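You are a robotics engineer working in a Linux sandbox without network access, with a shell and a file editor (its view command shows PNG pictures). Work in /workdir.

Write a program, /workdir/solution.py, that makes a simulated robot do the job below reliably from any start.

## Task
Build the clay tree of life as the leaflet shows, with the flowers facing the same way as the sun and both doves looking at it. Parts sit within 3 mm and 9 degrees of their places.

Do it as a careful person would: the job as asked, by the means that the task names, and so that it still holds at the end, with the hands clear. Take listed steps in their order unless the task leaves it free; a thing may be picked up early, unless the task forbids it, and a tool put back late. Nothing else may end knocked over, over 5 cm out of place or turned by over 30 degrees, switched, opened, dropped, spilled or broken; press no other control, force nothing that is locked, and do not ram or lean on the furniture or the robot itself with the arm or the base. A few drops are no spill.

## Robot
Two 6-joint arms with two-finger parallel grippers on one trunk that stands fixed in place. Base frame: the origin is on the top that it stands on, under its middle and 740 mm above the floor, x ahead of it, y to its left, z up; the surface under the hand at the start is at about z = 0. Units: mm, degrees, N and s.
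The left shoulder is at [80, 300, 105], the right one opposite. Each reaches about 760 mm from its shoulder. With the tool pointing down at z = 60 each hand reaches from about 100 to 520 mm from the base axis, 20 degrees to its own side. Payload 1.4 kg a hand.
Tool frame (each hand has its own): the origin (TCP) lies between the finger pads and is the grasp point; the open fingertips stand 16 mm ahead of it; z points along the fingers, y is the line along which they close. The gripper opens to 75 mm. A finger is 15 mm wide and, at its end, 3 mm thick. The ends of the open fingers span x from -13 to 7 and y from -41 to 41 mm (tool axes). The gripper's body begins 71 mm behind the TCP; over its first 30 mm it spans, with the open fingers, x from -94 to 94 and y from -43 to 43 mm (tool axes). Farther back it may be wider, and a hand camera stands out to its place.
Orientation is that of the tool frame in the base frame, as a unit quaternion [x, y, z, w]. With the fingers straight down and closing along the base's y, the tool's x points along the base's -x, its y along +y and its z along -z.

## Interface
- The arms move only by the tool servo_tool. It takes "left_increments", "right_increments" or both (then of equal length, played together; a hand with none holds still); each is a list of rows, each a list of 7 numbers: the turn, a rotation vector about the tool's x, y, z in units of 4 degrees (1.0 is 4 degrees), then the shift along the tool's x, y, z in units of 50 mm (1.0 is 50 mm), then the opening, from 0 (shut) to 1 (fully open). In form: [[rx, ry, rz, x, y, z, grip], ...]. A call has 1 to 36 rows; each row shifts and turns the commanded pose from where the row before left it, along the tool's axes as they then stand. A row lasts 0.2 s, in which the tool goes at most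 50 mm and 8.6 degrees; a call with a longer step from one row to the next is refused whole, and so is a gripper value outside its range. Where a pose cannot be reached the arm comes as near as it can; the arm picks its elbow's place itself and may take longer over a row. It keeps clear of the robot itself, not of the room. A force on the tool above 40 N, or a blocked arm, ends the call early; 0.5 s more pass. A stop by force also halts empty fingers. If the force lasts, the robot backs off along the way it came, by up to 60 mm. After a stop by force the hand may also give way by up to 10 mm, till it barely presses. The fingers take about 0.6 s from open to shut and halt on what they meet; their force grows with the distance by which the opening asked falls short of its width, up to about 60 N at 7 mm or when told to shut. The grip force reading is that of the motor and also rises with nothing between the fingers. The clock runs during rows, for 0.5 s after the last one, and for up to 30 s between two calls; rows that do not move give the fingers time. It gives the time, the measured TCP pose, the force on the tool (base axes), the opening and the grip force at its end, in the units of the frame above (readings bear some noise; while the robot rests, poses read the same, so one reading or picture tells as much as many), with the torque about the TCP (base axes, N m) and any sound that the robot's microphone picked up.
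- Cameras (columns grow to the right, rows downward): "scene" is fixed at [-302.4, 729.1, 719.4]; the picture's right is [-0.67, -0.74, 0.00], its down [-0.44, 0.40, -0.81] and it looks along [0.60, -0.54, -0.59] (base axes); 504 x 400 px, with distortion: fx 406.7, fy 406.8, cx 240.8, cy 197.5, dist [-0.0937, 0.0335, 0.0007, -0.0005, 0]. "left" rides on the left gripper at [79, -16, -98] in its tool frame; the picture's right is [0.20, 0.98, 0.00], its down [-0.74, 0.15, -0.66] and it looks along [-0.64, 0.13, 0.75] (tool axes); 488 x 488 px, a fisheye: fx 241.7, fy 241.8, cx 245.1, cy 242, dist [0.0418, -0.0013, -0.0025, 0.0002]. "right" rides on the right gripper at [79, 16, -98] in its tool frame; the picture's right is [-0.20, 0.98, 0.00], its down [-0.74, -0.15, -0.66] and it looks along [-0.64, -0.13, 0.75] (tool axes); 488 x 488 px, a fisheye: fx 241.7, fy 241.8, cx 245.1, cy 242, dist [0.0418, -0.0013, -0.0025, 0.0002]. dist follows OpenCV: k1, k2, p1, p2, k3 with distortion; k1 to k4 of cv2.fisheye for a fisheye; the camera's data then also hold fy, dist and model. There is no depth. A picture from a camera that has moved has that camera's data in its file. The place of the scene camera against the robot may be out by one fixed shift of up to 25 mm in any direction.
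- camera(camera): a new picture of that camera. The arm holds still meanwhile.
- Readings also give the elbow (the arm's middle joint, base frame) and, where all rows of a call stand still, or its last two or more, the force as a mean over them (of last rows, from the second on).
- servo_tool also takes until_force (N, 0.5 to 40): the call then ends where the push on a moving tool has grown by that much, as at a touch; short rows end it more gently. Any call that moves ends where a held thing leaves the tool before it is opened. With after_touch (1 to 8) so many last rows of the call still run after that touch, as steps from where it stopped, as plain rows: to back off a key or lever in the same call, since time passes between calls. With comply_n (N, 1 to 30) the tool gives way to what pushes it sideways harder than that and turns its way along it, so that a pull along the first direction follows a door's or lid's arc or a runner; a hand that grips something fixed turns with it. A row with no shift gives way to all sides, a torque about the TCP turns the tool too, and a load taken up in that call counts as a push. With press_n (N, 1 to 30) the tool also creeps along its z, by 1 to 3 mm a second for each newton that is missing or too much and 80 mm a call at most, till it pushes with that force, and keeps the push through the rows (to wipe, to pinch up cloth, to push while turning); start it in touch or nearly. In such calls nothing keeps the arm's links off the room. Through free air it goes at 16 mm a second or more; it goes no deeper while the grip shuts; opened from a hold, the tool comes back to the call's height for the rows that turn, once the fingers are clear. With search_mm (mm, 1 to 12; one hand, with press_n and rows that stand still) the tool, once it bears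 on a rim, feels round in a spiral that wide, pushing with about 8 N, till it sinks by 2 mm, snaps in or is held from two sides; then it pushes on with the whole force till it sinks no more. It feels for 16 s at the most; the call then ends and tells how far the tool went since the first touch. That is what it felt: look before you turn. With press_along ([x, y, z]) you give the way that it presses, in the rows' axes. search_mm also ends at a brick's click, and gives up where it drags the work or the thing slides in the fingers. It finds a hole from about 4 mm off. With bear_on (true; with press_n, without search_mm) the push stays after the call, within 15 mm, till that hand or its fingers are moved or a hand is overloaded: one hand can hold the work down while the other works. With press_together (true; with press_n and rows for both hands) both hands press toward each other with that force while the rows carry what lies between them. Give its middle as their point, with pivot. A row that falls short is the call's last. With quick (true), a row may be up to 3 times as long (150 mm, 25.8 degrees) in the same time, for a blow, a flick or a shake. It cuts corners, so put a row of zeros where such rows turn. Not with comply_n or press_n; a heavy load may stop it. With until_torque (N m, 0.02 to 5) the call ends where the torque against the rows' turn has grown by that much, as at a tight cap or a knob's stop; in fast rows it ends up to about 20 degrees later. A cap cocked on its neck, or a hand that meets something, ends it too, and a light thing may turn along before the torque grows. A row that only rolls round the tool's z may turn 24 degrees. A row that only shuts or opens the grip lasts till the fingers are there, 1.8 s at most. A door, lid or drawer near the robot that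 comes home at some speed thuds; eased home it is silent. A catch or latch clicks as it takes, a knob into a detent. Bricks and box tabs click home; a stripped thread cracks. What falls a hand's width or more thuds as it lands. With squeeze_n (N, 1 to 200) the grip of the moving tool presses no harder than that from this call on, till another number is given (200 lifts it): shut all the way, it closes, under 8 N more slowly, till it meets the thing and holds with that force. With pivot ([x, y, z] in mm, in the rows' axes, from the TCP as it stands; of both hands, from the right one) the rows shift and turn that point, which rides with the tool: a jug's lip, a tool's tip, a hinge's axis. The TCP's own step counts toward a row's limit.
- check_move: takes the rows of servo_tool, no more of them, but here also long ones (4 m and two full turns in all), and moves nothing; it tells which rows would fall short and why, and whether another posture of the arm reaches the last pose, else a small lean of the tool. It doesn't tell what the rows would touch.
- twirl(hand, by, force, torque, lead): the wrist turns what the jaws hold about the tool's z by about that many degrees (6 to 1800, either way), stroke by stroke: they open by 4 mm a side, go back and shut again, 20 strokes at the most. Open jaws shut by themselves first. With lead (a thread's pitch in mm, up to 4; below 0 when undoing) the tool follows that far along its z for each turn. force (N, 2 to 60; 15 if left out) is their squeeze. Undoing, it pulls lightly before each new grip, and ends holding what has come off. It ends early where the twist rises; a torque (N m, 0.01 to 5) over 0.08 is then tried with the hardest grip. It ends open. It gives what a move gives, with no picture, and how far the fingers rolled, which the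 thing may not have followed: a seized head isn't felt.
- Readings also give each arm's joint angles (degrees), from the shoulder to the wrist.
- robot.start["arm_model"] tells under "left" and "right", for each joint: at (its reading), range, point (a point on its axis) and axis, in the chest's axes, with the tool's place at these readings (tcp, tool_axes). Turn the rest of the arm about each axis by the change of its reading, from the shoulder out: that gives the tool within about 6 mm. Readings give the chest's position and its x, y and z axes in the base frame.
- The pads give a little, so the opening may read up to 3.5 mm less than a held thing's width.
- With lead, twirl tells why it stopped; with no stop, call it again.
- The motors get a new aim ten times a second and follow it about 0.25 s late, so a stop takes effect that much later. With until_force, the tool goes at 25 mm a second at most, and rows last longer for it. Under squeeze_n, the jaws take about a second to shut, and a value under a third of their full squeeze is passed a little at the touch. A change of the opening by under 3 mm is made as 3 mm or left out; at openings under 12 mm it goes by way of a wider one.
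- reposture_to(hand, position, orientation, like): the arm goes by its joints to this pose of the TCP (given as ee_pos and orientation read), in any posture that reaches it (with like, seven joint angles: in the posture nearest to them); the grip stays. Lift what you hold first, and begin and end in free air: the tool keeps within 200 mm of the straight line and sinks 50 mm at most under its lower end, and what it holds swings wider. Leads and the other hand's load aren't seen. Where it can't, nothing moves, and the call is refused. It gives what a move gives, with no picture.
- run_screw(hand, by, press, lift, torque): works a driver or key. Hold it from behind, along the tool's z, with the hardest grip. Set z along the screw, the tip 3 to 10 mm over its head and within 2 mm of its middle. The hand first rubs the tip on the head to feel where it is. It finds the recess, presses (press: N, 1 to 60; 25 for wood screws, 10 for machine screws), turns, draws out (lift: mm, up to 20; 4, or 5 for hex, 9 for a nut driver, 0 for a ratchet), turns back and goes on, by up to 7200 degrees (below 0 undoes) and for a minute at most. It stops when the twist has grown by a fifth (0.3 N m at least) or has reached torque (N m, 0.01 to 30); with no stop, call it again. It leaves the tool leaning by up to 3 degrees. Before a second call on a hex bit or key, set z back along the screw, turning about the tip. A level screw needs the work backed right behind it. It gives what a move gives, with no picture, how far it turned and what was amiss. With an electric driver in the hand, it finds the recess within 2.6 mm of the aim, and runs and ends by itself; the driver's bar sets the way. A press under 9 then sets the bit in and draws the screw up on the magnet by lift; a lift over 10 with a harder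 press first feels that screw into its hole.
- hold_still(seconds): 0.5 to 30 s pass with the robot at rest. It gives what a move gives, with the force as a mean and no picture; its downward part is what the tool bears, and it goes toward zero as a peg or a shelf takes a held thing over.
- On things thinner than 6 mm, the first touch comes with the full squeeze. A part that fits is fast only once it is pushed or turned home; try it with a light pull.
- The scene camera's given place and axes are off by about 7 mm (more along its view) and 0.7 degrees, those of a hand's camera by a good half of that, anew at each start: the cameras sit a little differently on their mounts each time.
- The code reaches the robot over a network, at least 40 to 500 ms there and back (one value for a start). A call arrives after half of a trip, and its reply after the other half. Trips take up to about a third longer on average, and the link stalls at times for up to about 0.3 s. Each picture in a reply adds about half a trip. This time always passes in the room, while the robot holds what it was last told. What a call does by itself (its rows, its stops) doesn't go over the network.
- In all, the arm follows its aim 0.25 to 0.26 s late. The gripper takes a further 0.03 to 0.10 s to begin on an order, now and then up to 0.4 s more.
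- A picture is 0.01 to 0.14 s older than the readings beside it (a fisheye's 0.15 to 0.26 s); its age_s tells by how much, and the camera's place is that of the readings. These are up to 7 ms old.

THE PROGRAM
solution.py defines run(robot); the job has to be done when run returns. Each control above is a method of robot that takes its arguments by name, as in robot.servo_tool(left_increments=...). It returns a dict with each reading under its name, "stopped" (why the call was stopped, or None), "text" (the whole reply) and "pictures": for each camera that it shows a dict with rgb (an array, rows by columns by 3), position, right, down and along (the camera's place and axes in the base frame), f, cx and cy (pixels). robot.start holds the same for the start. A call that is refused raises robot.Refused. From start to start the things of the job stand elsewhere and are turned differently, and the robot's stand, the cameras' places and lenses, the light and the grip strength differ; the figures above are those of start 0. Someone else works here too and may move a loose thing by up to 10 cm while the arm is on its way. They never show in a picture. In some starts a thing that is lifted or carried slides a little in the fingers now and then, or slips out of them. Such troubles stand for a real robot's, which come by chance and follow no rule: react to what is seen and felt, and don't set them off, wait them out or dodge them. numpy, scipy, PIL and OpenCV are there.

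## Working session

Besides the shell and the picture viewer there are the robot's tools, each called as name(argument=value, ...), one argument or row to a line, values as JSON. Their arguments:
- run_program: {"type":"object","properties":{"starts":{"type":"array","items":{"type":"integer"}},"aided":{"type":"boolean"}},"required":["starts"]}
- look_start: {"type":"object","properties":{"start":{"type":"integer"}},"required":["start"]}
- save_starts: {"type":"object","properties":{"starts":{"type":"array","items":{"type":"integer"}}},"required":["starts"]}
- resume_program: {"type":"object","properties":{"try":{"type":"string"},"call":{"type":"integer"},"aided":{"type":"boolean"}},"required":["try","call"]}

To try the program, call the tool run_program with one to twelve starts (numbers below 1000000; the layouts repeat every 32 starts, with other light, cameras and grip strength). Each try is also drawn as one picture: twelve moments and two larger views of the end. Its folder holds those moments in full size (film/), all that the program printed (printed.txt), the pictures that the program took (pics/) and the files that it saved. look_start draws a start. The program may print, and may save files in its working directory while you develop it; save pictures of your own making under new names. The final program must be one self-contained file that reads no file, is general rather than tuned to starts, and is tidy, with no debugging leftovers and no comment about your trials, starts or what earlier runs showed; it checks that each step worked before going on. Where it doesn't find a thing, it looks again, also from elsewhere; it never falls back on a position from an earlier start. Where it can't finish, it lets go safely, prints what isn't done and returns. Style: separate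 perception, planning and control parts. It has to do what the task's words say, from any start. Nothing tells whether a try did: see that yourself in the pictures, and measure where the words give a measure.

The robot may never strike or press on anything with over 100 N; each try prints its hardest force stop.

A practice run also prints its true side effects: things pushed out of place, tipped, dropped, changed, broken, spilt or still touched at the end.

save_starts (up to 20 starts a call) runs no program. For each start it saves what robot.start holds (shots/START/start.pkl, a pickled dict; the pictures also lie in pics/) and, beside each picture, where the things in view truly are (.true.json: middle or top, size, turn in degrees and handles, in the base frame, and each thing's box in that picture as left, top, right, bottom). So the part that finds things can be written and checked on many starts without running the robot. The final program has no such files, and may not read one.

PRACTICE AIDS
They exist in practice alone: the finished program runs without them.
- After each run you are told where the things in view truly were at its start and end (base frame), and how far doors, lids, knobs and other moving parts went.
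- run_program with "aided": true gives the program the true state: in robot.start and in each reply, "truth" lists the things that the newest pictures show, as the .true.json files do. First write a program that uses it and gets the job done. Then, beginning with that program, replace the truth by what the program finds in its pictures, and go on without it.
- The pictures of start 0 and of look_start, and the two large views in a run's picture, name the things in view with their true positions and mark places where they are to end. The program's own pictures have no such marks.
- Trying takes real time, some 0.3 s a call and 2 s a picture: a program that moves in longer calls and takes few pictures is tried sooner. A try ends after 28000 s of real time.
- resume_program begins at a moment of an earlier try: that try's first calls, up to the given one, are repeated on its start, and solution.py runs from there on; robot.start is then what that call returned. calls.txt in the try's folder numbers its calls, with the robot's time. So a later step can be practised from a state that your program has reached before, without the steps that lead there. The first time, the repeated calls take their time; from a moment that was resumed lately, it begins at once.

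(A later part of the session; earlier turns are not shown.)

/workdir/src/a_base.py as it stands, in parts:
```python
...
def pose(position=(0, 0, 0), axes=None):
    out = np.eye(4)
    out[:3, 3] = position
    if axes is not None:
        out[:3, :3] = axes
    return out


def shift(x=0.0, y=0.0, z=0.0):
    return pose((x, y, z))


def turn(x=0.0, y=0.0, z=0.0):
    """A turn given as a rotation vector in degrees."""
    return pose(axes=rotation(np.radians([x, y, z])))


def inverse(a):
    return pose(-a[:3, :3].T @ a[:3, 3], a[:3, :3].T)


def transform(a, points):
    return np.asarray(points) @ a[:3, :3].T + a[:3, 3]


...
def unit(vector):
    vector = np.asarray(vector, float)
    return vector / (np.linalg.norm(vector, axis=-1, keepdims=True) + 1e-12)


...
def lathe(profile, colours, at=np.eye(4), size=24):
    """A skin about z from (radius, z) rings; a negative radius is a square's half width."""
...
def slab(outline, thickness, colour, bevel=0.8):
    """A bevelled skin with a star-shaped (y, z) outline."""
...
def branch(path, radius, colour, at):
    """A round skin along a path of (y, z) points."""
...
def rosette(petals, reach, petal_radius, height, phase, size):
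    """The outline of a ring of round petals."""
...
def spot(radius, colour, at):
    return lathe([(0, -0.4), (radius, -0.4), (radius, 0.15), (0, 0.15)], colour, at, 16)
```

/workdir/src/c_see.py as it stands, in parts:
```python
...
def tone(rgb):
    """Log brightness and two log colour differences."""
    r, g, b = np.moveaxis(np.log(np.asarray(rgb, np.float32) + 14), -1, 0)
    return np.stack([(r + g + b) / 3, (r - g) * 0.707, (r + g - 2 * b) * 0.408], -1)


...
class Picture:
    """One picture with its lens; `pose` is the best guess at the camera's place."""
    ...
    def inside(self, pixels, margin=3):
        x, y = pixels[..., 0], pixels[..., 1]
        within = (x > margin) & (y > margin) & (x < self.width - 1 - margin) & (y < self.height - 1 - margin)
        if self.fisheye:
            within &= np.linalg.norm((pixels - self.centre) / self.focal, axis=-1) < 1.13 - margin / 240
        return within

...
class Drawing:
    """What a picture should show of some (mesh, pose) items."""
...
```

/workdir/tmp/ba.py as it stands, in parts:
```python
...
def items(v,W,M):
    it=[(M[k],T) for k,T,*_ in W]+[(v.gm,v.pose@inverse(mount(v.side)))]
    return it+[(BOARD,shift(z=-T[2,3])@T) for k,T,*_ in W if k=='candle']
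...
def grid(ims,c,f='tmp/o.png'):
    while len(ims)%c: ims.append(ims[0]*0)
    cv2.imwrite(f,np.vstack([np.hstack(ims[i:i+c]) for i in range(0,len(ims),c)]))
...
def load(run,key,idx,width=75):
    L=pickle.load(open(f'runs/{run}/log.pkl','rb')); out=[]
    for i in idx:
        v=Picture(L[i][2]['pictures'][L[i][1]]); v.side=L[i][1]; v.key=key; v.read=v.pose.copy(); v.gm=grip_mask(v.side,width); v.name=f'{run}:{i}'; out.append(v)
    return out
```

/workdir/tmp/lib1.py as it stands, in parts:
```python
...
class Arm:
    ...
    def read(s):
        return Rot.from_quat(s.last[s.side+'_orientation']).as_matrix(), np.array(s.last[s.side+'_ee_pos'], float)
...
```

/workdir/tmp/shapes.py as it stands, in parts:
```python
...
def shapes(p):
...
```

View /workdir/tmp/o.png

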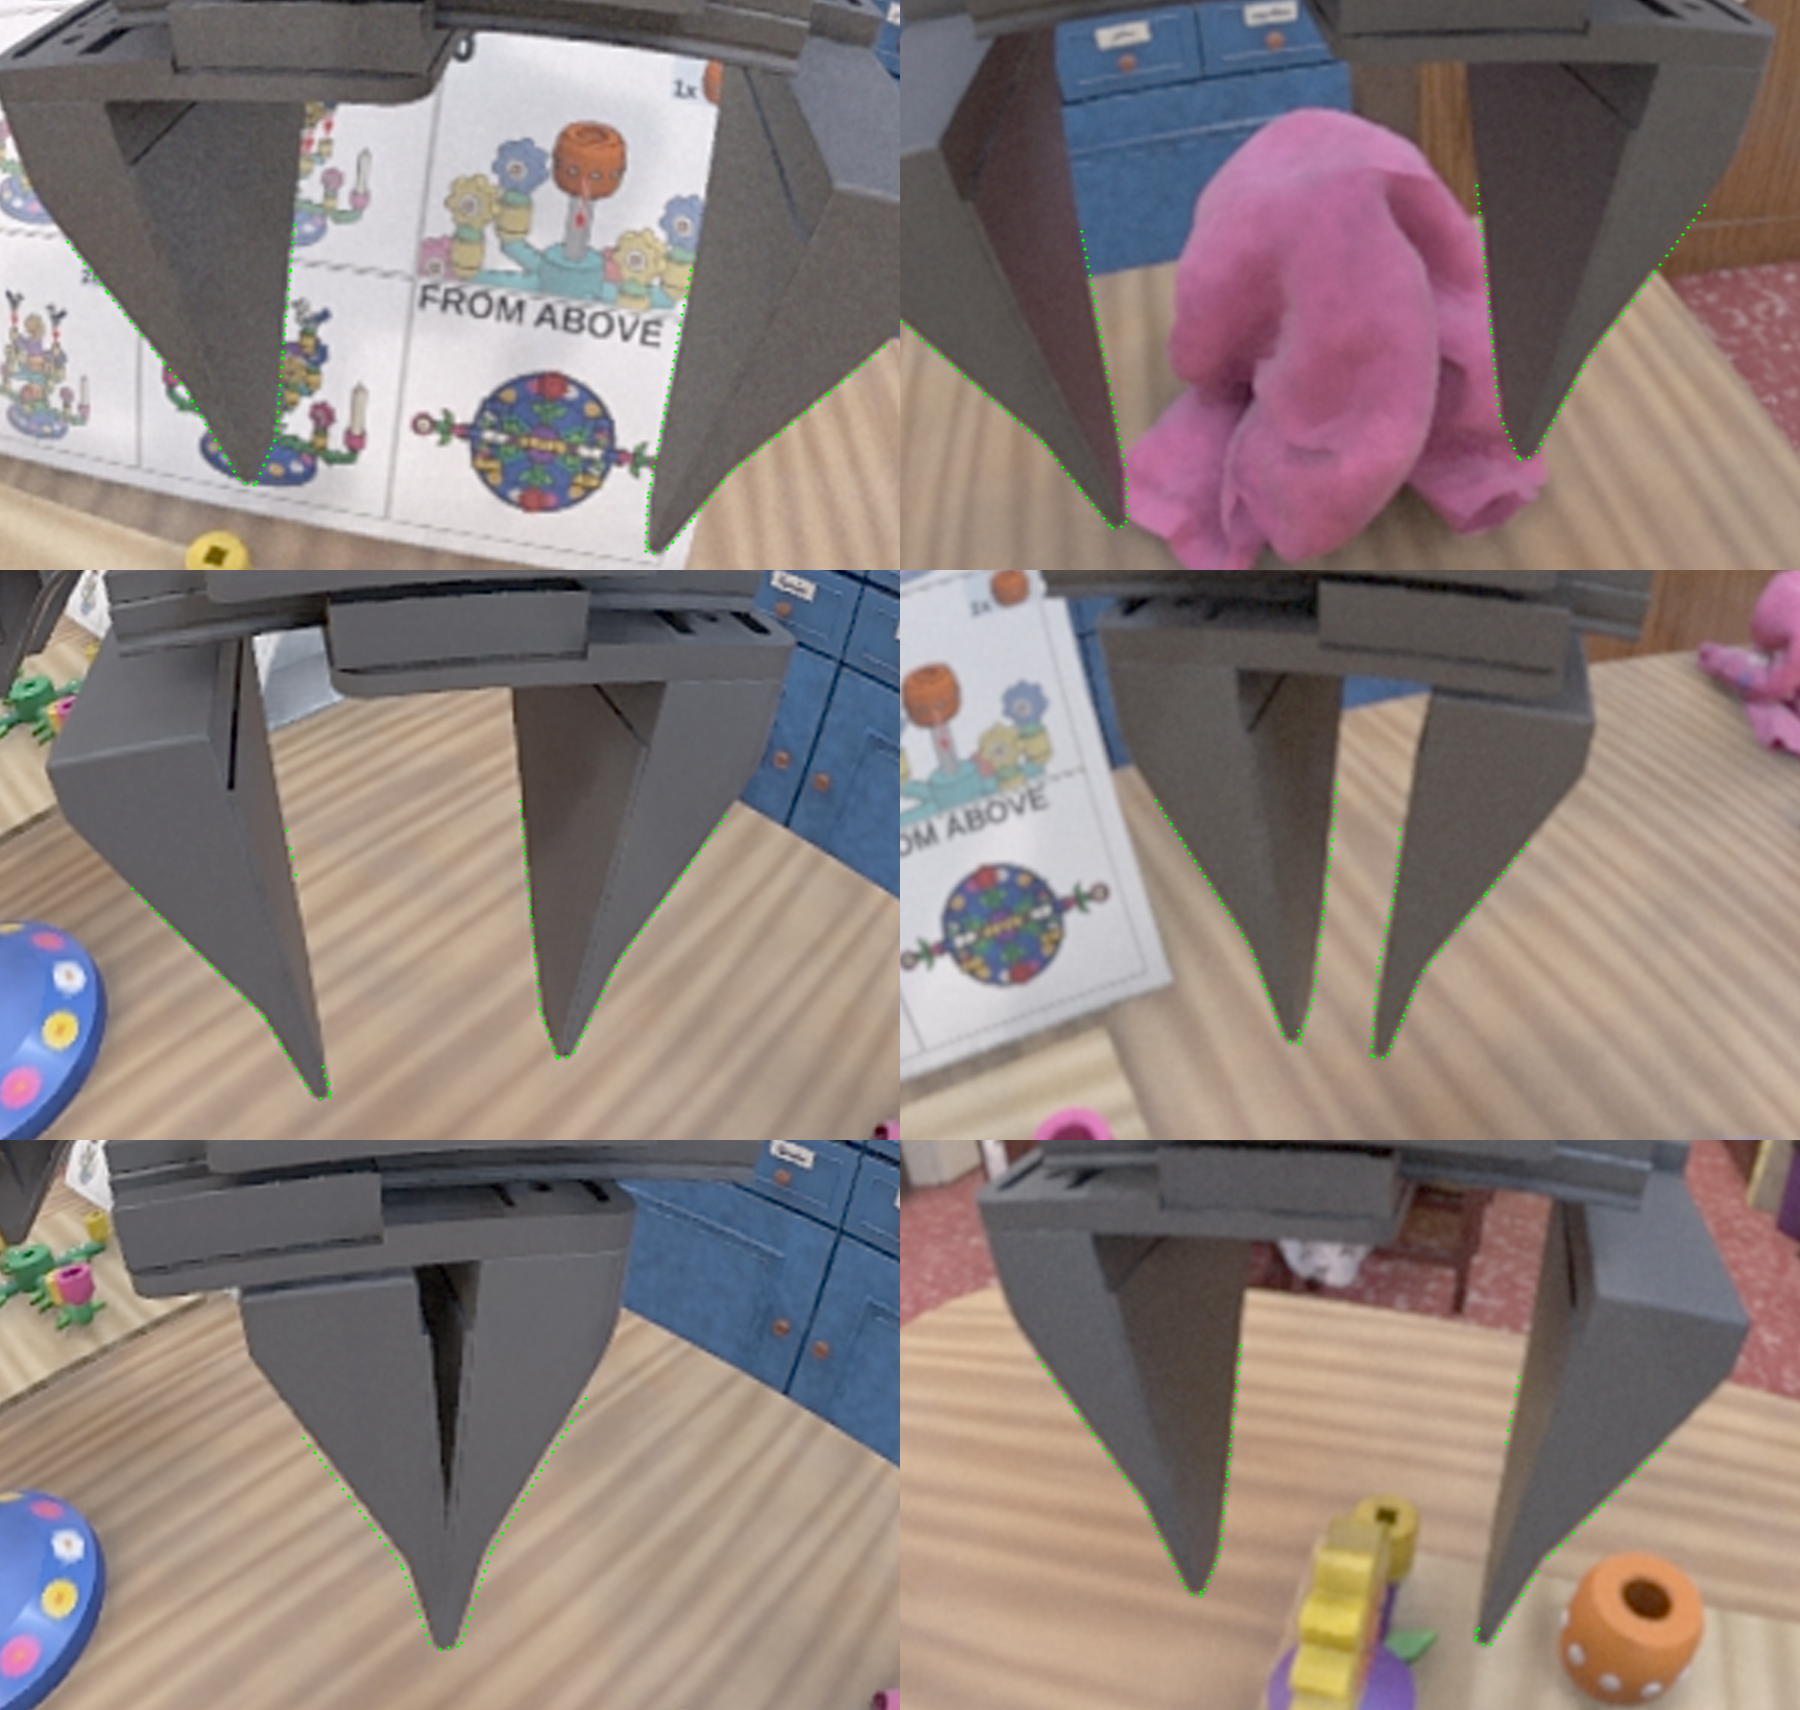

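```bash
cd /workdir && cat > src/b_shapes.py <<'EOF'


def socket(x, y):
    return lathe([(0, 11.2), (7.3, 11.2), (9.4, 14), (9.4, SOCKET_TOP), (-3.3, SOCKET_TOP), (-3.3, 17), (0, 17)],
                 [YELLOW] * 4 + [HOLE] * 2, shift(x, y))


def hub(colour):
    return lathe([(-5.3, 0), (17.8, 0), (17.8, HUB), (-5.3, HUB), (-5.3, 0)], [colour] * 3 + [HOLE], size=32)


def twig(x, y, colour):
    reach = np.hypot(x, y)
    path = [(15, 6.5), (reach / 2, 6.5), (reach - 10, 6.5), (reach - 3.5, 5.5), (reach, 15)]
    return branch(path, 6.2, colour, turn(z=np.degrees(np.arctan2(-x, y))))


def face(radius, colour, thickness, height):
    return spot(radius, colour, shift(-thickness / 2, 0, height) @ turn(y=-90))


def foot_skins():
    dots = [spot(7.8, (WHITE, YELLOW, PINK)[k % 3], turn(z=-15 - 30 * k) @ shift(60.95, 0, 19.6) @ turn(y=28.6))
            for k in range(12)]
    shaft = [(-5.0, z) for z in np.linspace(FOOT_TOP - 0.5, POST_TOP - 1.5, 10)]
    return [lathe([(0, 0), (72, 0), (72, 13.5), (49.3, 25.9), (18, FOOT_TOP), (0, FOOT_TOP)], BLUE, size=48),
            lathe([(0, FOOT_TOP - 0.5), *shaft, (-3.9, POST_TOP), (0, POST_TOP)], STEEL, size=4), *dots]


def green_skins():
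    skins = [hub(GREEN)]
    path = [(y, 6.4) for y in (15, 35, 55, 75, 95, 108)] + [(120.5, 12.5), (123.2, 17.8), (123.2, 33)]
    cup = [(0, 31.5), (7, 31.5), (12, 32), (12, CUP_TOP), (7.5, CUP_TOP), (7.5, CUP_FLOOR), (0, CUP_FLOOR)]
    for k in (1, -1):
        skins += [socket(0, k * LONG_ARM), socket(k * SHORT_ARM, 0), twig(k * SHORT_ARM, 0, GREEN),
                  lathe(cup, PINK, shift(0, k * CUP_ARM)), branch(path, 6.2, GREEN, turn(z=90 - 90 * k))]
    return skins


def teal_skins():
    ends = [(a * TEAL_ARM[0], b * TEAL_ARM[1]) for a in (1, -1) for b in (1, -1)]
    return [hub(TEAL)] + [socket(*end) for end in ends] + [twig(*end, TEAL) for end in ends]


def crown_skins():
    cap = lathe([(0, 24), (-5.3, 24), (-5.3, 0), (18, 0), (18, HUB), (0, HUB)], [HOLE] * 2 + [PURPLE] * 3, size=32)
    sun = [slab(rosette(12, 21.15, 3.9, SUN, 0, 72), SLAB, YELLOW), face(12.8, ORANGE, SLAB, SUN)]
    ends = (CROWN_ARM, -CROWN_ARM)
    return [cap] + sun + [socket(0, y) for y in ends] + [twig(0, y, PURPLE) for y in ends]


def bead_skins():
    return [lathe([(7.8, 0), (16.1, 0), (19.3, 6), (19.7, 16), (19.3, 26), (16.1, BEAD), (7.8, BEAD), (7.8, 0)],
                  [ORANGE] * 6 + [HOLE], size=32)]


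def collar():
    return lathe([(0, 0), (7.5, 0), (7.5, 2.9), (5.2, 6.8), (0, 6.8)], GREEN)


def flower_skins(colour):
    return [collar(), slab(rosette(8, 9.7, 5.95, 20.9, 0, 64), SLAB, colour),
            face(6.35, WHITE, SLAB + 0.8, 20.9), face(3.2, ORANGE, SLAB + 2, 20.9)]


def apple_skins():
    return [collar(), lathe([(0, 7.6), (9.25, 7.6), (12, 10.3), (14.5, 18.1), (13.55, 26), (8.9, 31.3), (0, 30.3)], RED)]


def dove_skins():
    angle = np.linspace(0, 2 * np.pi, 16, endpoint=False)
    body = [(-9.6, 6.4), (-13.6, 12.1), (-14.7, 22.6), (0.9, 22), (11.6, 21.8), (10.9, 9.4), (8.4, 6.7)]
    return [collar(), slab(body, SLAB, WHITE),
            slab(np.c_[6.6 * np.cos(angle) - 11.1, 6.6 * np.sin(angle) + 26.9], SLAB, WHITE),
            slab([(7, 21.2), (18, 33.5), (24.2, 24.2), (12.5, 13.8)], 8.2, BLUE),
            slab([(-17.3, 30), (-24, 26.9), (-18.7, 25.7)], 5, ORANGE, 0.2)]


def candle_skins(lowest):
    return [lathe([(0, lowest), *[(7, z) for z in np.linspace(lowest, 67.9, 6)], (0, 73.3)], WAX)]


def peg():
    return lathe([(0, -PEG), (-3, -PEG), (-3, 0.5), (0, 0.5)], STEEL, size=4)


def block(x, y, z, colour):
    ring = np.array([(x[0], y[0]), (x[1], y[0]), (x[1], y[1]), (x[0], y[1])], float)
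    middle = ring * 0 + ring.mean(0)
    layers = [(middle, z[0]), (ring, z[0]), (ring, z[1]), (middle, z[1])]
    return [np.c_[flat, np.full(4, height)] for flat, height in layers], colour


def finger_skins(width):
    """Both fingers in the tool's frame; only their lower halves are matched to pictures."""
    skins = []
    for k in (1, -1):
        rings = [np.array([(7, k * (width / 2 + inner), z), (7, k * (width / 2 + outer), z),
                           (back, k * (width / 2 + inner + 2), z), (back, k * (width / 2 + inner), z)])
                 for z, back, outer, inner in ((16.1, -5.3, 2.8, -0.3), (-10, -26.3, 7.4, 0), (-30, -47.8, 15.4, 2.2),
                                               (-46, -75, 23, 2), (-60, -88, 24, 2))]
        fine = [a + (b - a) * share for a, b in zip(rings, rings[1:]) for share in (0.5, 1)]
        ends = [ring * 0 + ring.mean(0) for ring in (rings[0], rings[-1])]
        skins.append(([ends[0], rings[0], *fine, ends[1]], [GREY] * 6 + [VAGUE] * 4))
    return skins


def palm_skins(width):
    reach = max(48, width / 2 + 24)
    return [block((-92, 6), (-reach, reach), (-84, -56), VAGUE),
            lathe([(0, -84), (30, -84), (30, -200), (0, -200)], VAGUE, shift(-44))]


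def lens_skins(mount):
    """The hand camera and its stalk in the tool's frame."""
    cube = block((-12, 12), (-12, 12), (-24, 0), VAGUE)
    root, end = np.array([-15.0, 0, -118]), transform(mount, [0, 0, -12])
    along = unit(end - root)
    aside = unit(np.cross(along, [0, 0, 1.0]))
    stalk = lathe([(0, 0), (5, 0), (5, np.linalg.norm(end - root)), (0, np.linalg.norm(end - root))], VAGUE,
                  pose(root, np.c_[aside, np.cross(along, aside), along]), 8)
    return [(transform(mount, cube[0]), VAGUE), stalk]
EOF
python - <<'EOF'
s=open('/workdir/src/b_shapes.py').read()
s='''

FOOT_TOP, POST_TOP, HUB, BEAD, SUN, SLAB, PEG = 30.0, 170.0, 26.0, 32.0, 52.2, 10.8, 14.0
SOCKET_TOP, CUP_TOP, CUP_FLOOR = 32.3, 48.0, 34.0
LONG_ARM, SHORT_ARM, CUP_ARM, TEAL_ARM, CROWN_ARM = 80.1, 62.1, 123.2, (31.1, 52.1), 54.2
'''+s
open('/workdir/src/b_shapes.py','w').write(s)
EOF
cat > tmp/h1.py <<'EOF'
exec(open('tmp/ba.py').read()); exec(open('src/b_shapes.py').read())
F,Mo,MN=pickle.load(open('tmp/fing.pkl','rb'))
st=pickle.load(open('shots/3/start.pkl','rb'))
rd=lambda r,s:pose(r[s+'_ee_pos'],Rotation.from_quat(r[s+'_orientation']).as_matrix())
for side in ('left','right'):
    print(side,'start',(inverse(rd(st,side))@Picture(st['pictures'][side]).pose)[:3].ravel())
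    L=pickle.load(open('runs/010_start3/log.pkl','rb'))
    for l in [l for l in L if l[1]==side][:4]: print((inverse(rd(l[3],side))@Picture(l[2]['pictures'][side]).pose)[:3].ravel())
print({k:v for k,v in L[0][2]['pictures']['left'].items() if k!='rgb'})
L=pickle.load(open('runs/008_start3/log.pkl','rb'))
ims=[cv2.resize((255*(L[i][2]['pictures'][L[i][1]]['rgb'][::-1,::-1,::-1][20:340,0:320]/255)**0.55).astype(np.uint8),(640,640),interpolation=cv2.INTER_CUBIC) for i in (4,5,6,7,12,13)]
grid(ims,3)
EOF
python tmp/h1.py
```

```text
left start [  0.2   -0.74  -0.64  77.27   0.98   0.15   0.13 -16.67  -0.    -0.66   0.76 -97.26]
[  0.2   -0.74  -0.64  77.17   0.98   0.15   0.13 -15.9    0.    -0.66   0.75 -97.09]
[  0.2   -0.74  -0.64  76.93   0.98   0.15   0.13 -16.29  -0.    -0.66   0.76 -97.21]
[  0.2   -0.74  -0.64  76.99   0.98   0.15   0.13 -16.22  -0.    -0.66   0.76 -97.01]
[  0.2   -0.74  -0.64  76.99   0.98   0.15   0.13 -16.22  -0.    -0.66   0.75 -97.01]
right start [ -0.2   -0.74  -0.64  80.01   0.98  -0.15  -0.13  16.3    0.    -0.66   0.75 -97.72]
[ -0.2   -0.74  -0.64  79.1    0.98  -0.15  -0.13  17.61   0.    -0.66   0.76 -97.44]
[ -0.2   -0.74  -0.64  79.13   0.98  -0.15  -0.13  17.59  -0.    -0.66   0.75 -97.45]
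[ -0.2   -0.74  -0.64  79.12   0.98  -0.15  -0.13  17.59  -0.    -0.66   0.75 -97.45]
[ -0.2   -0.74  -0.64  79.07   0.98  -0.15  -0.13  17.51  -0.    -0.66   0.75 -97.55]
{'position': array([260.2, 237.2, 226.7]), 'right': array([ 0.47,  0.88, -0.  ]), 'down': array([ 0.67, -0.35,  0.66]), 'along': array([ 0.58, -0.31, -0.76]), 'f': 241.7, 'cx': 245.1, 'cy': 242.0, 'fy': 241.8, 'dist': array([ 0.04, -0.  , -0.  ,  0.  ]), 'model': 'fisheye', 'age_s': 0.248}
```

View /workdir/tmp/o.png

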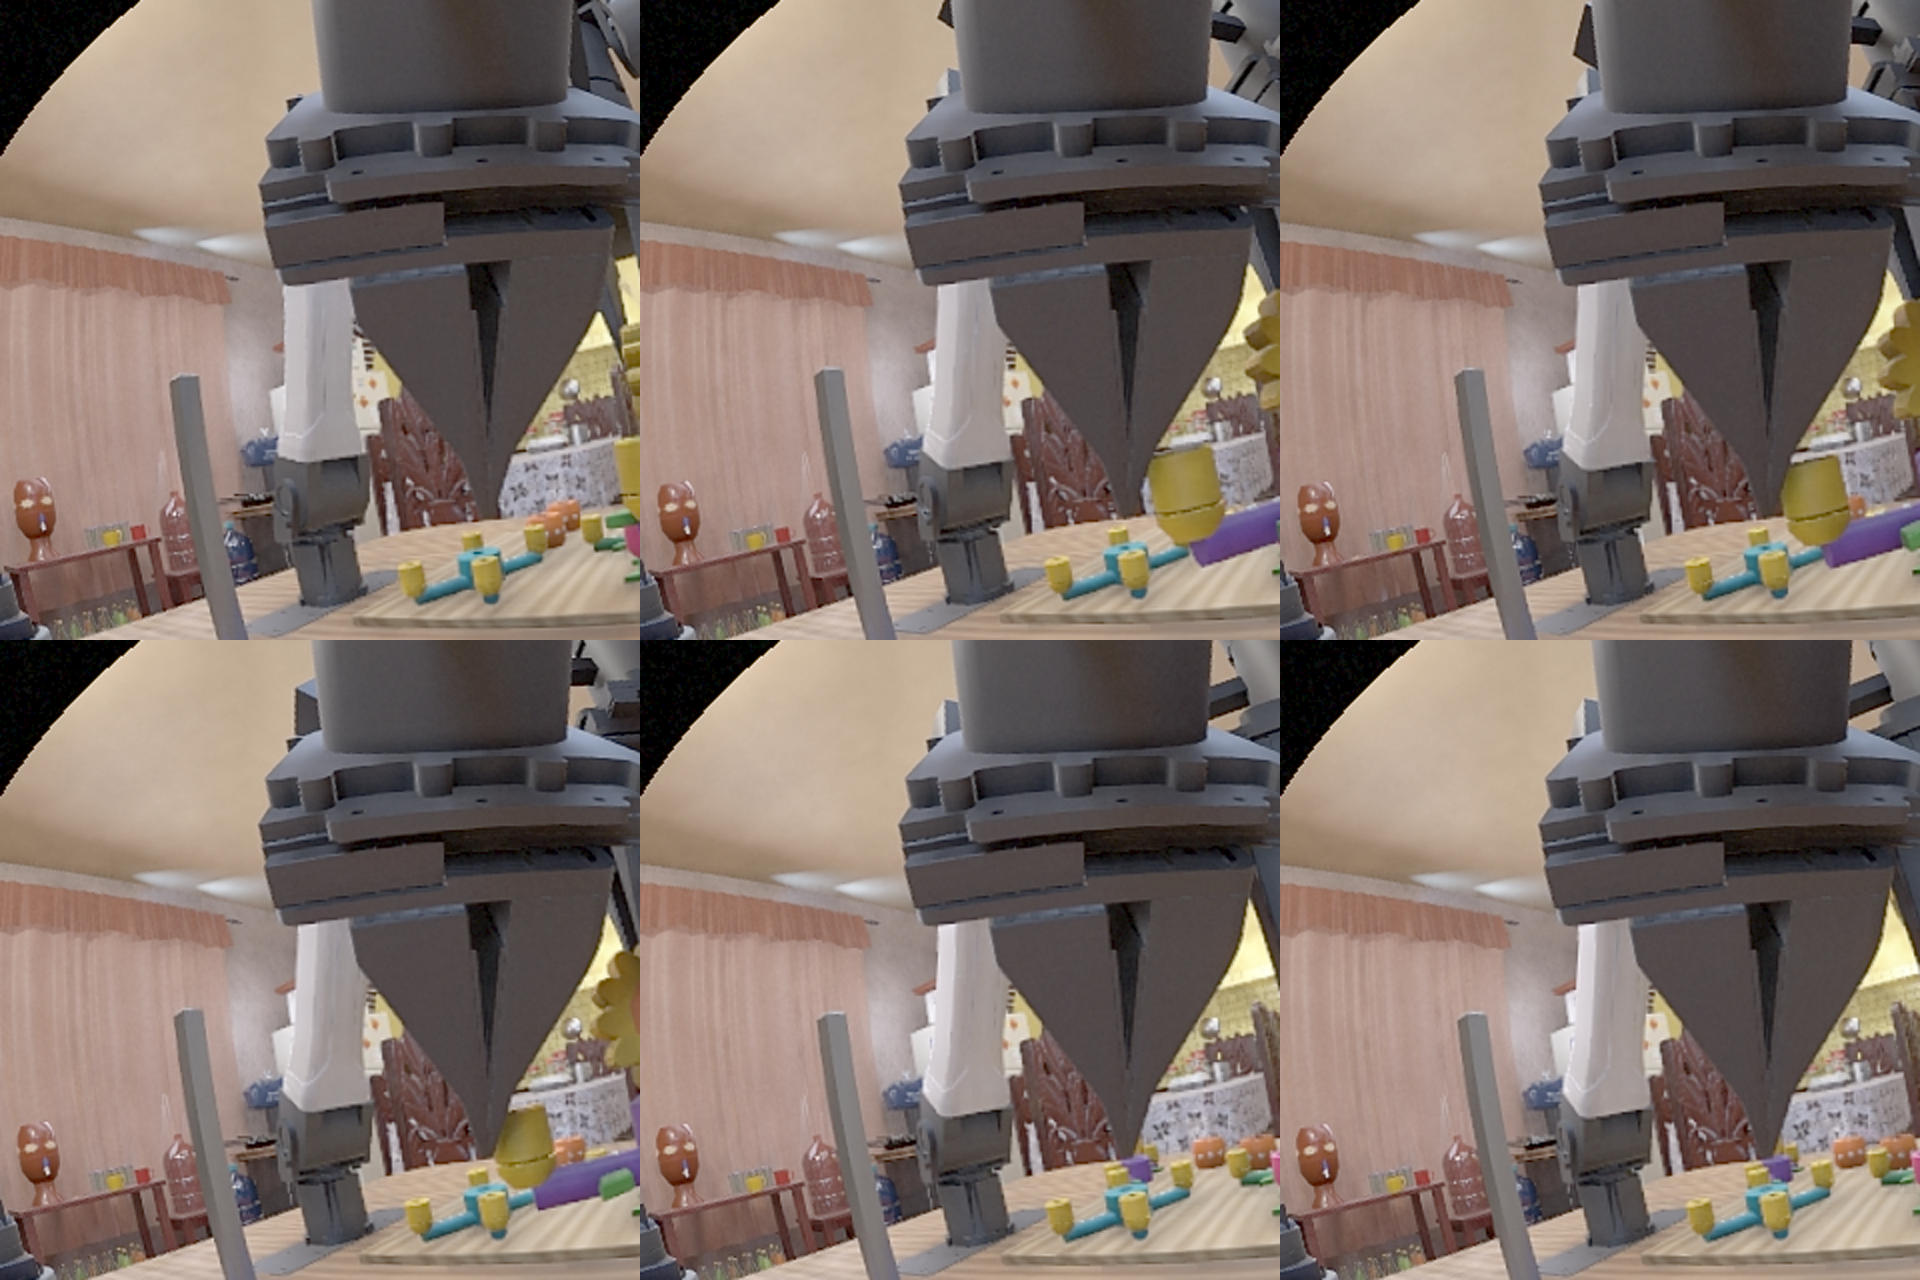

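```bash
cd /workdir && cat > tmp/p1.py <<'EOF'
exec(open('tmp/ba.py').read())
V,Ws,P=pickle.load(open('tmp/ba2_2.2.pkl','rb')); M=shapes(P)
acc={}
for v in V[::2]:
    if len(v.res)<200: continue
    d=Drawing(v,items(v,Ws[v.key],M))
    for p in range(14):
        m=cv2.erode(((d.paint==p)&(d.item>=0)&(d.item<len(Ws[v.key]))).astype(np.uint8),np.ones((3,3)))>0
        m&=v.inside(np.stack(np.meshgrid(np.arange(488),np.arange(488)),-1))
        px=v.rgb[m]
        if len(px)>5: acc.setdefault((p,v.key[0]+v.side[0]),[]).append(px[np.random.randint(len(px),size=min(len(px),100))])
names='WOOD GREY BLUE GREEN TEAL PURPLE ORANGE YELLOW PINK RED WHITE WAX STEEL HOLE'.split()
for (p,k),a in sorted(acc.items()):
    a=np.vstack(a); t=tone(a); print(names[p],k,len(a),np.median(a,0),'tone',np.median(t,0),'iqr',(np.percentile(t,90,0)-np.percentile(t,10,0))/2.56)
EOF
python tmp/p1.py
```

```text
BLUE 1l 200 [ 51.  78. 162.] tone [ 4.63 -0.17 -0.59] iqr [0.36 0.1  0.11]
BLUE 1r 400 [ 52.  76. 154.] tone [ 4.6  -0.23 -0.63] iqr [0.23 0.07 0.11]
BLUE 3r 1400 [ 42.   64.  131.5] tone [ 4.45 -0.21 -0.62] iqr [0.29 0.07 0.12]
GREEN 1l 1000 [ 53.  104.5  69. ] tone [ 4.45 -0.41  0.05] iqr [0.31 0.1  0.08]
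GREEN 1r 337 [43. 70. 39.] tone [ 4.13 -0.32  0.18] iqr [0.23 0.14 0.09]
GREEN 3l 100 [ 59. 116.  83.] tone [ 4.59 -0.44  0.  ] iqr [0.29 0.08 0.08]
GREEN 3r 1284 [26. 56. 32.] tone [ 3.93 -0.37  0.14] iqr [0.24 0.09 0.09]
TEAL 1l 500 [ 46. 107. 110.] tone [ 4.6  -0.49 -0.35] iqr [0.34 0.28 0.27]
TEAL 1r 200 [ 42.  101.5 114. ] tone [ 4.52 -0.53 -0.38] iqr [0.31 0.13 0.09]
TEAL 3l 100 [ 46.5 111.  134. ] tone [ 4.63 -0.5  -0.41] iqr [0.23 0.13 0.09]
TEAL 3r 182 [21.5 66.  75. ] tone [ 4.14 -0.54 -0.41] iqr [0.29 0.14 0.1 ]
PURPLE 1l 300 [56. 39. 75.] tone [ 4.18  0.22 -0.31] iqr [0.36 0.11 0.17]
PURPLE 1r 100 [47.5 29.  64. ] tone [ 4.08  0.27 -0.33] iqr [0.32 0.06 0.09]
PURPLE 3l 100 [ 78.   53.5 118. ] tone [ 4.55  0.22 -0.43] iqr [0.2  0.04 0.12]
ORANGE 1l 621 [137.  68.  30.] tone [4.39 0.44 0.71] iqr [0.29 0.08 0.19]
ORANGE 1r 265 [132.  68.  39.] tone [4.44 0.4  0.62] iqr [0.26 0.06 0.16]
ORANGE 3l 100 [183. 103.  58.] tone [4.8  0.4  0.61] iqr [0.23 0.05 0.18]
ORANGE 3r 598 [139.5  78.   45. ] tone [4.56 0.4  0.59] iqr [0.26 0.07 0.19]
YELLOW 1l 1000 [167. 132.  49.] tone [4.8  0.15 0.82] iqr [0.33 0.04 0.22]
YELLOW 1r 400 [172.  138.5  40. ] tone [4.74 0.14 0.89] iqr [0.26 0.03 0.17]
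YELLOW 3l 100 [167.5 138.   50.5] tone [4.8  0.13 0.74] iqr [0.3  0.04 0.19]
YELLOW 3r 1300 [161. 128.  38.] tone [4.69 0.14 0.87] iqr [0.28 0.04 0.23]
PINK 1l 1000 [132.  41.  68.] tone [4.47 0.67 0.01] iqr [0.42 0.09 0.1 ]
PINK 1r 400 [176.  63. 111.] tone [ 4.82  0.65 -0.04] iqr [0.16 0.06 0.06]
PINK 3l 100 [125.   39.   68.5] tone [ 4.45  0.67 -0.02] iqr [0.48 0.08 0.09]
PINK 3r 1400 [143.  51.  91.] tone [ 4.64  0.64 -0.03] iqr [0.3  0.1  0.07]
RED 1l 75 [116.  32.  33.] tone [4.18 0.67 0.41] iqr [0.32 0.11 0.16]
RED 1r 300 [144.  45.  45.] tone [4.42 0.69 0.41] iqr [0.3  0.1  0.12]
RED 3r 1100 [137.  40.  41.] tone [4.34 0.7  0.39] iqr [0.27 0.09 0.11]
WHITE 1l 38 [213. 208. 223.] tone [ 5.43  0.02 -0.03] iqr [0.1  0.04 0.06]
WHITE 1r 400 [161. 152. 152.] tone [5.13 0.02 0.  ] iqr [0.28 0.03 0.06]
WHITE 3r 1342 [144. 139. 140.] tone [ 5.05  0.02 -0.01] iqr [0.33 0.04 0.07]
WAX 1r 200 [155.5 137.  111. ] tone [4.99 0.08 0.2 ] iqr [0.33 0.04 0.08]
WAX 3r 1100 [138. 122. 102.] tone [4.9  0.08 0.18] iqr [0.26 0.03 0.07]
STEEL 1l 85 [55. 52. 57.] tone [ 4.26  0.05 -0.07] iqr [0.11 0.1  0.24]
STEEL 1r 200 [72.  59.5 62. ] tone [4.34 0.1  0.07] iqr [0.07 0.07 0.23]
STEEL 3r 400 [70. 61. 63.] tone [4.35 0.07 0.06] iqr [0.09 0.05 0.19]
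HOLE 1l 1000 [42. 32.  4.] tone [3.58 0.17 0.83] iqr [0.27 0.46 0.61]
HOLE 1r 15 [56. 45.  0.] tone [3.68 0.15 0.92] iqr [0.2  0.68 0.9 ]
HOLE 3l 100 [48.5 20.   2. ] tone [3.5  0.53 0.84] iqr [0.14 0.17 0.19]
```

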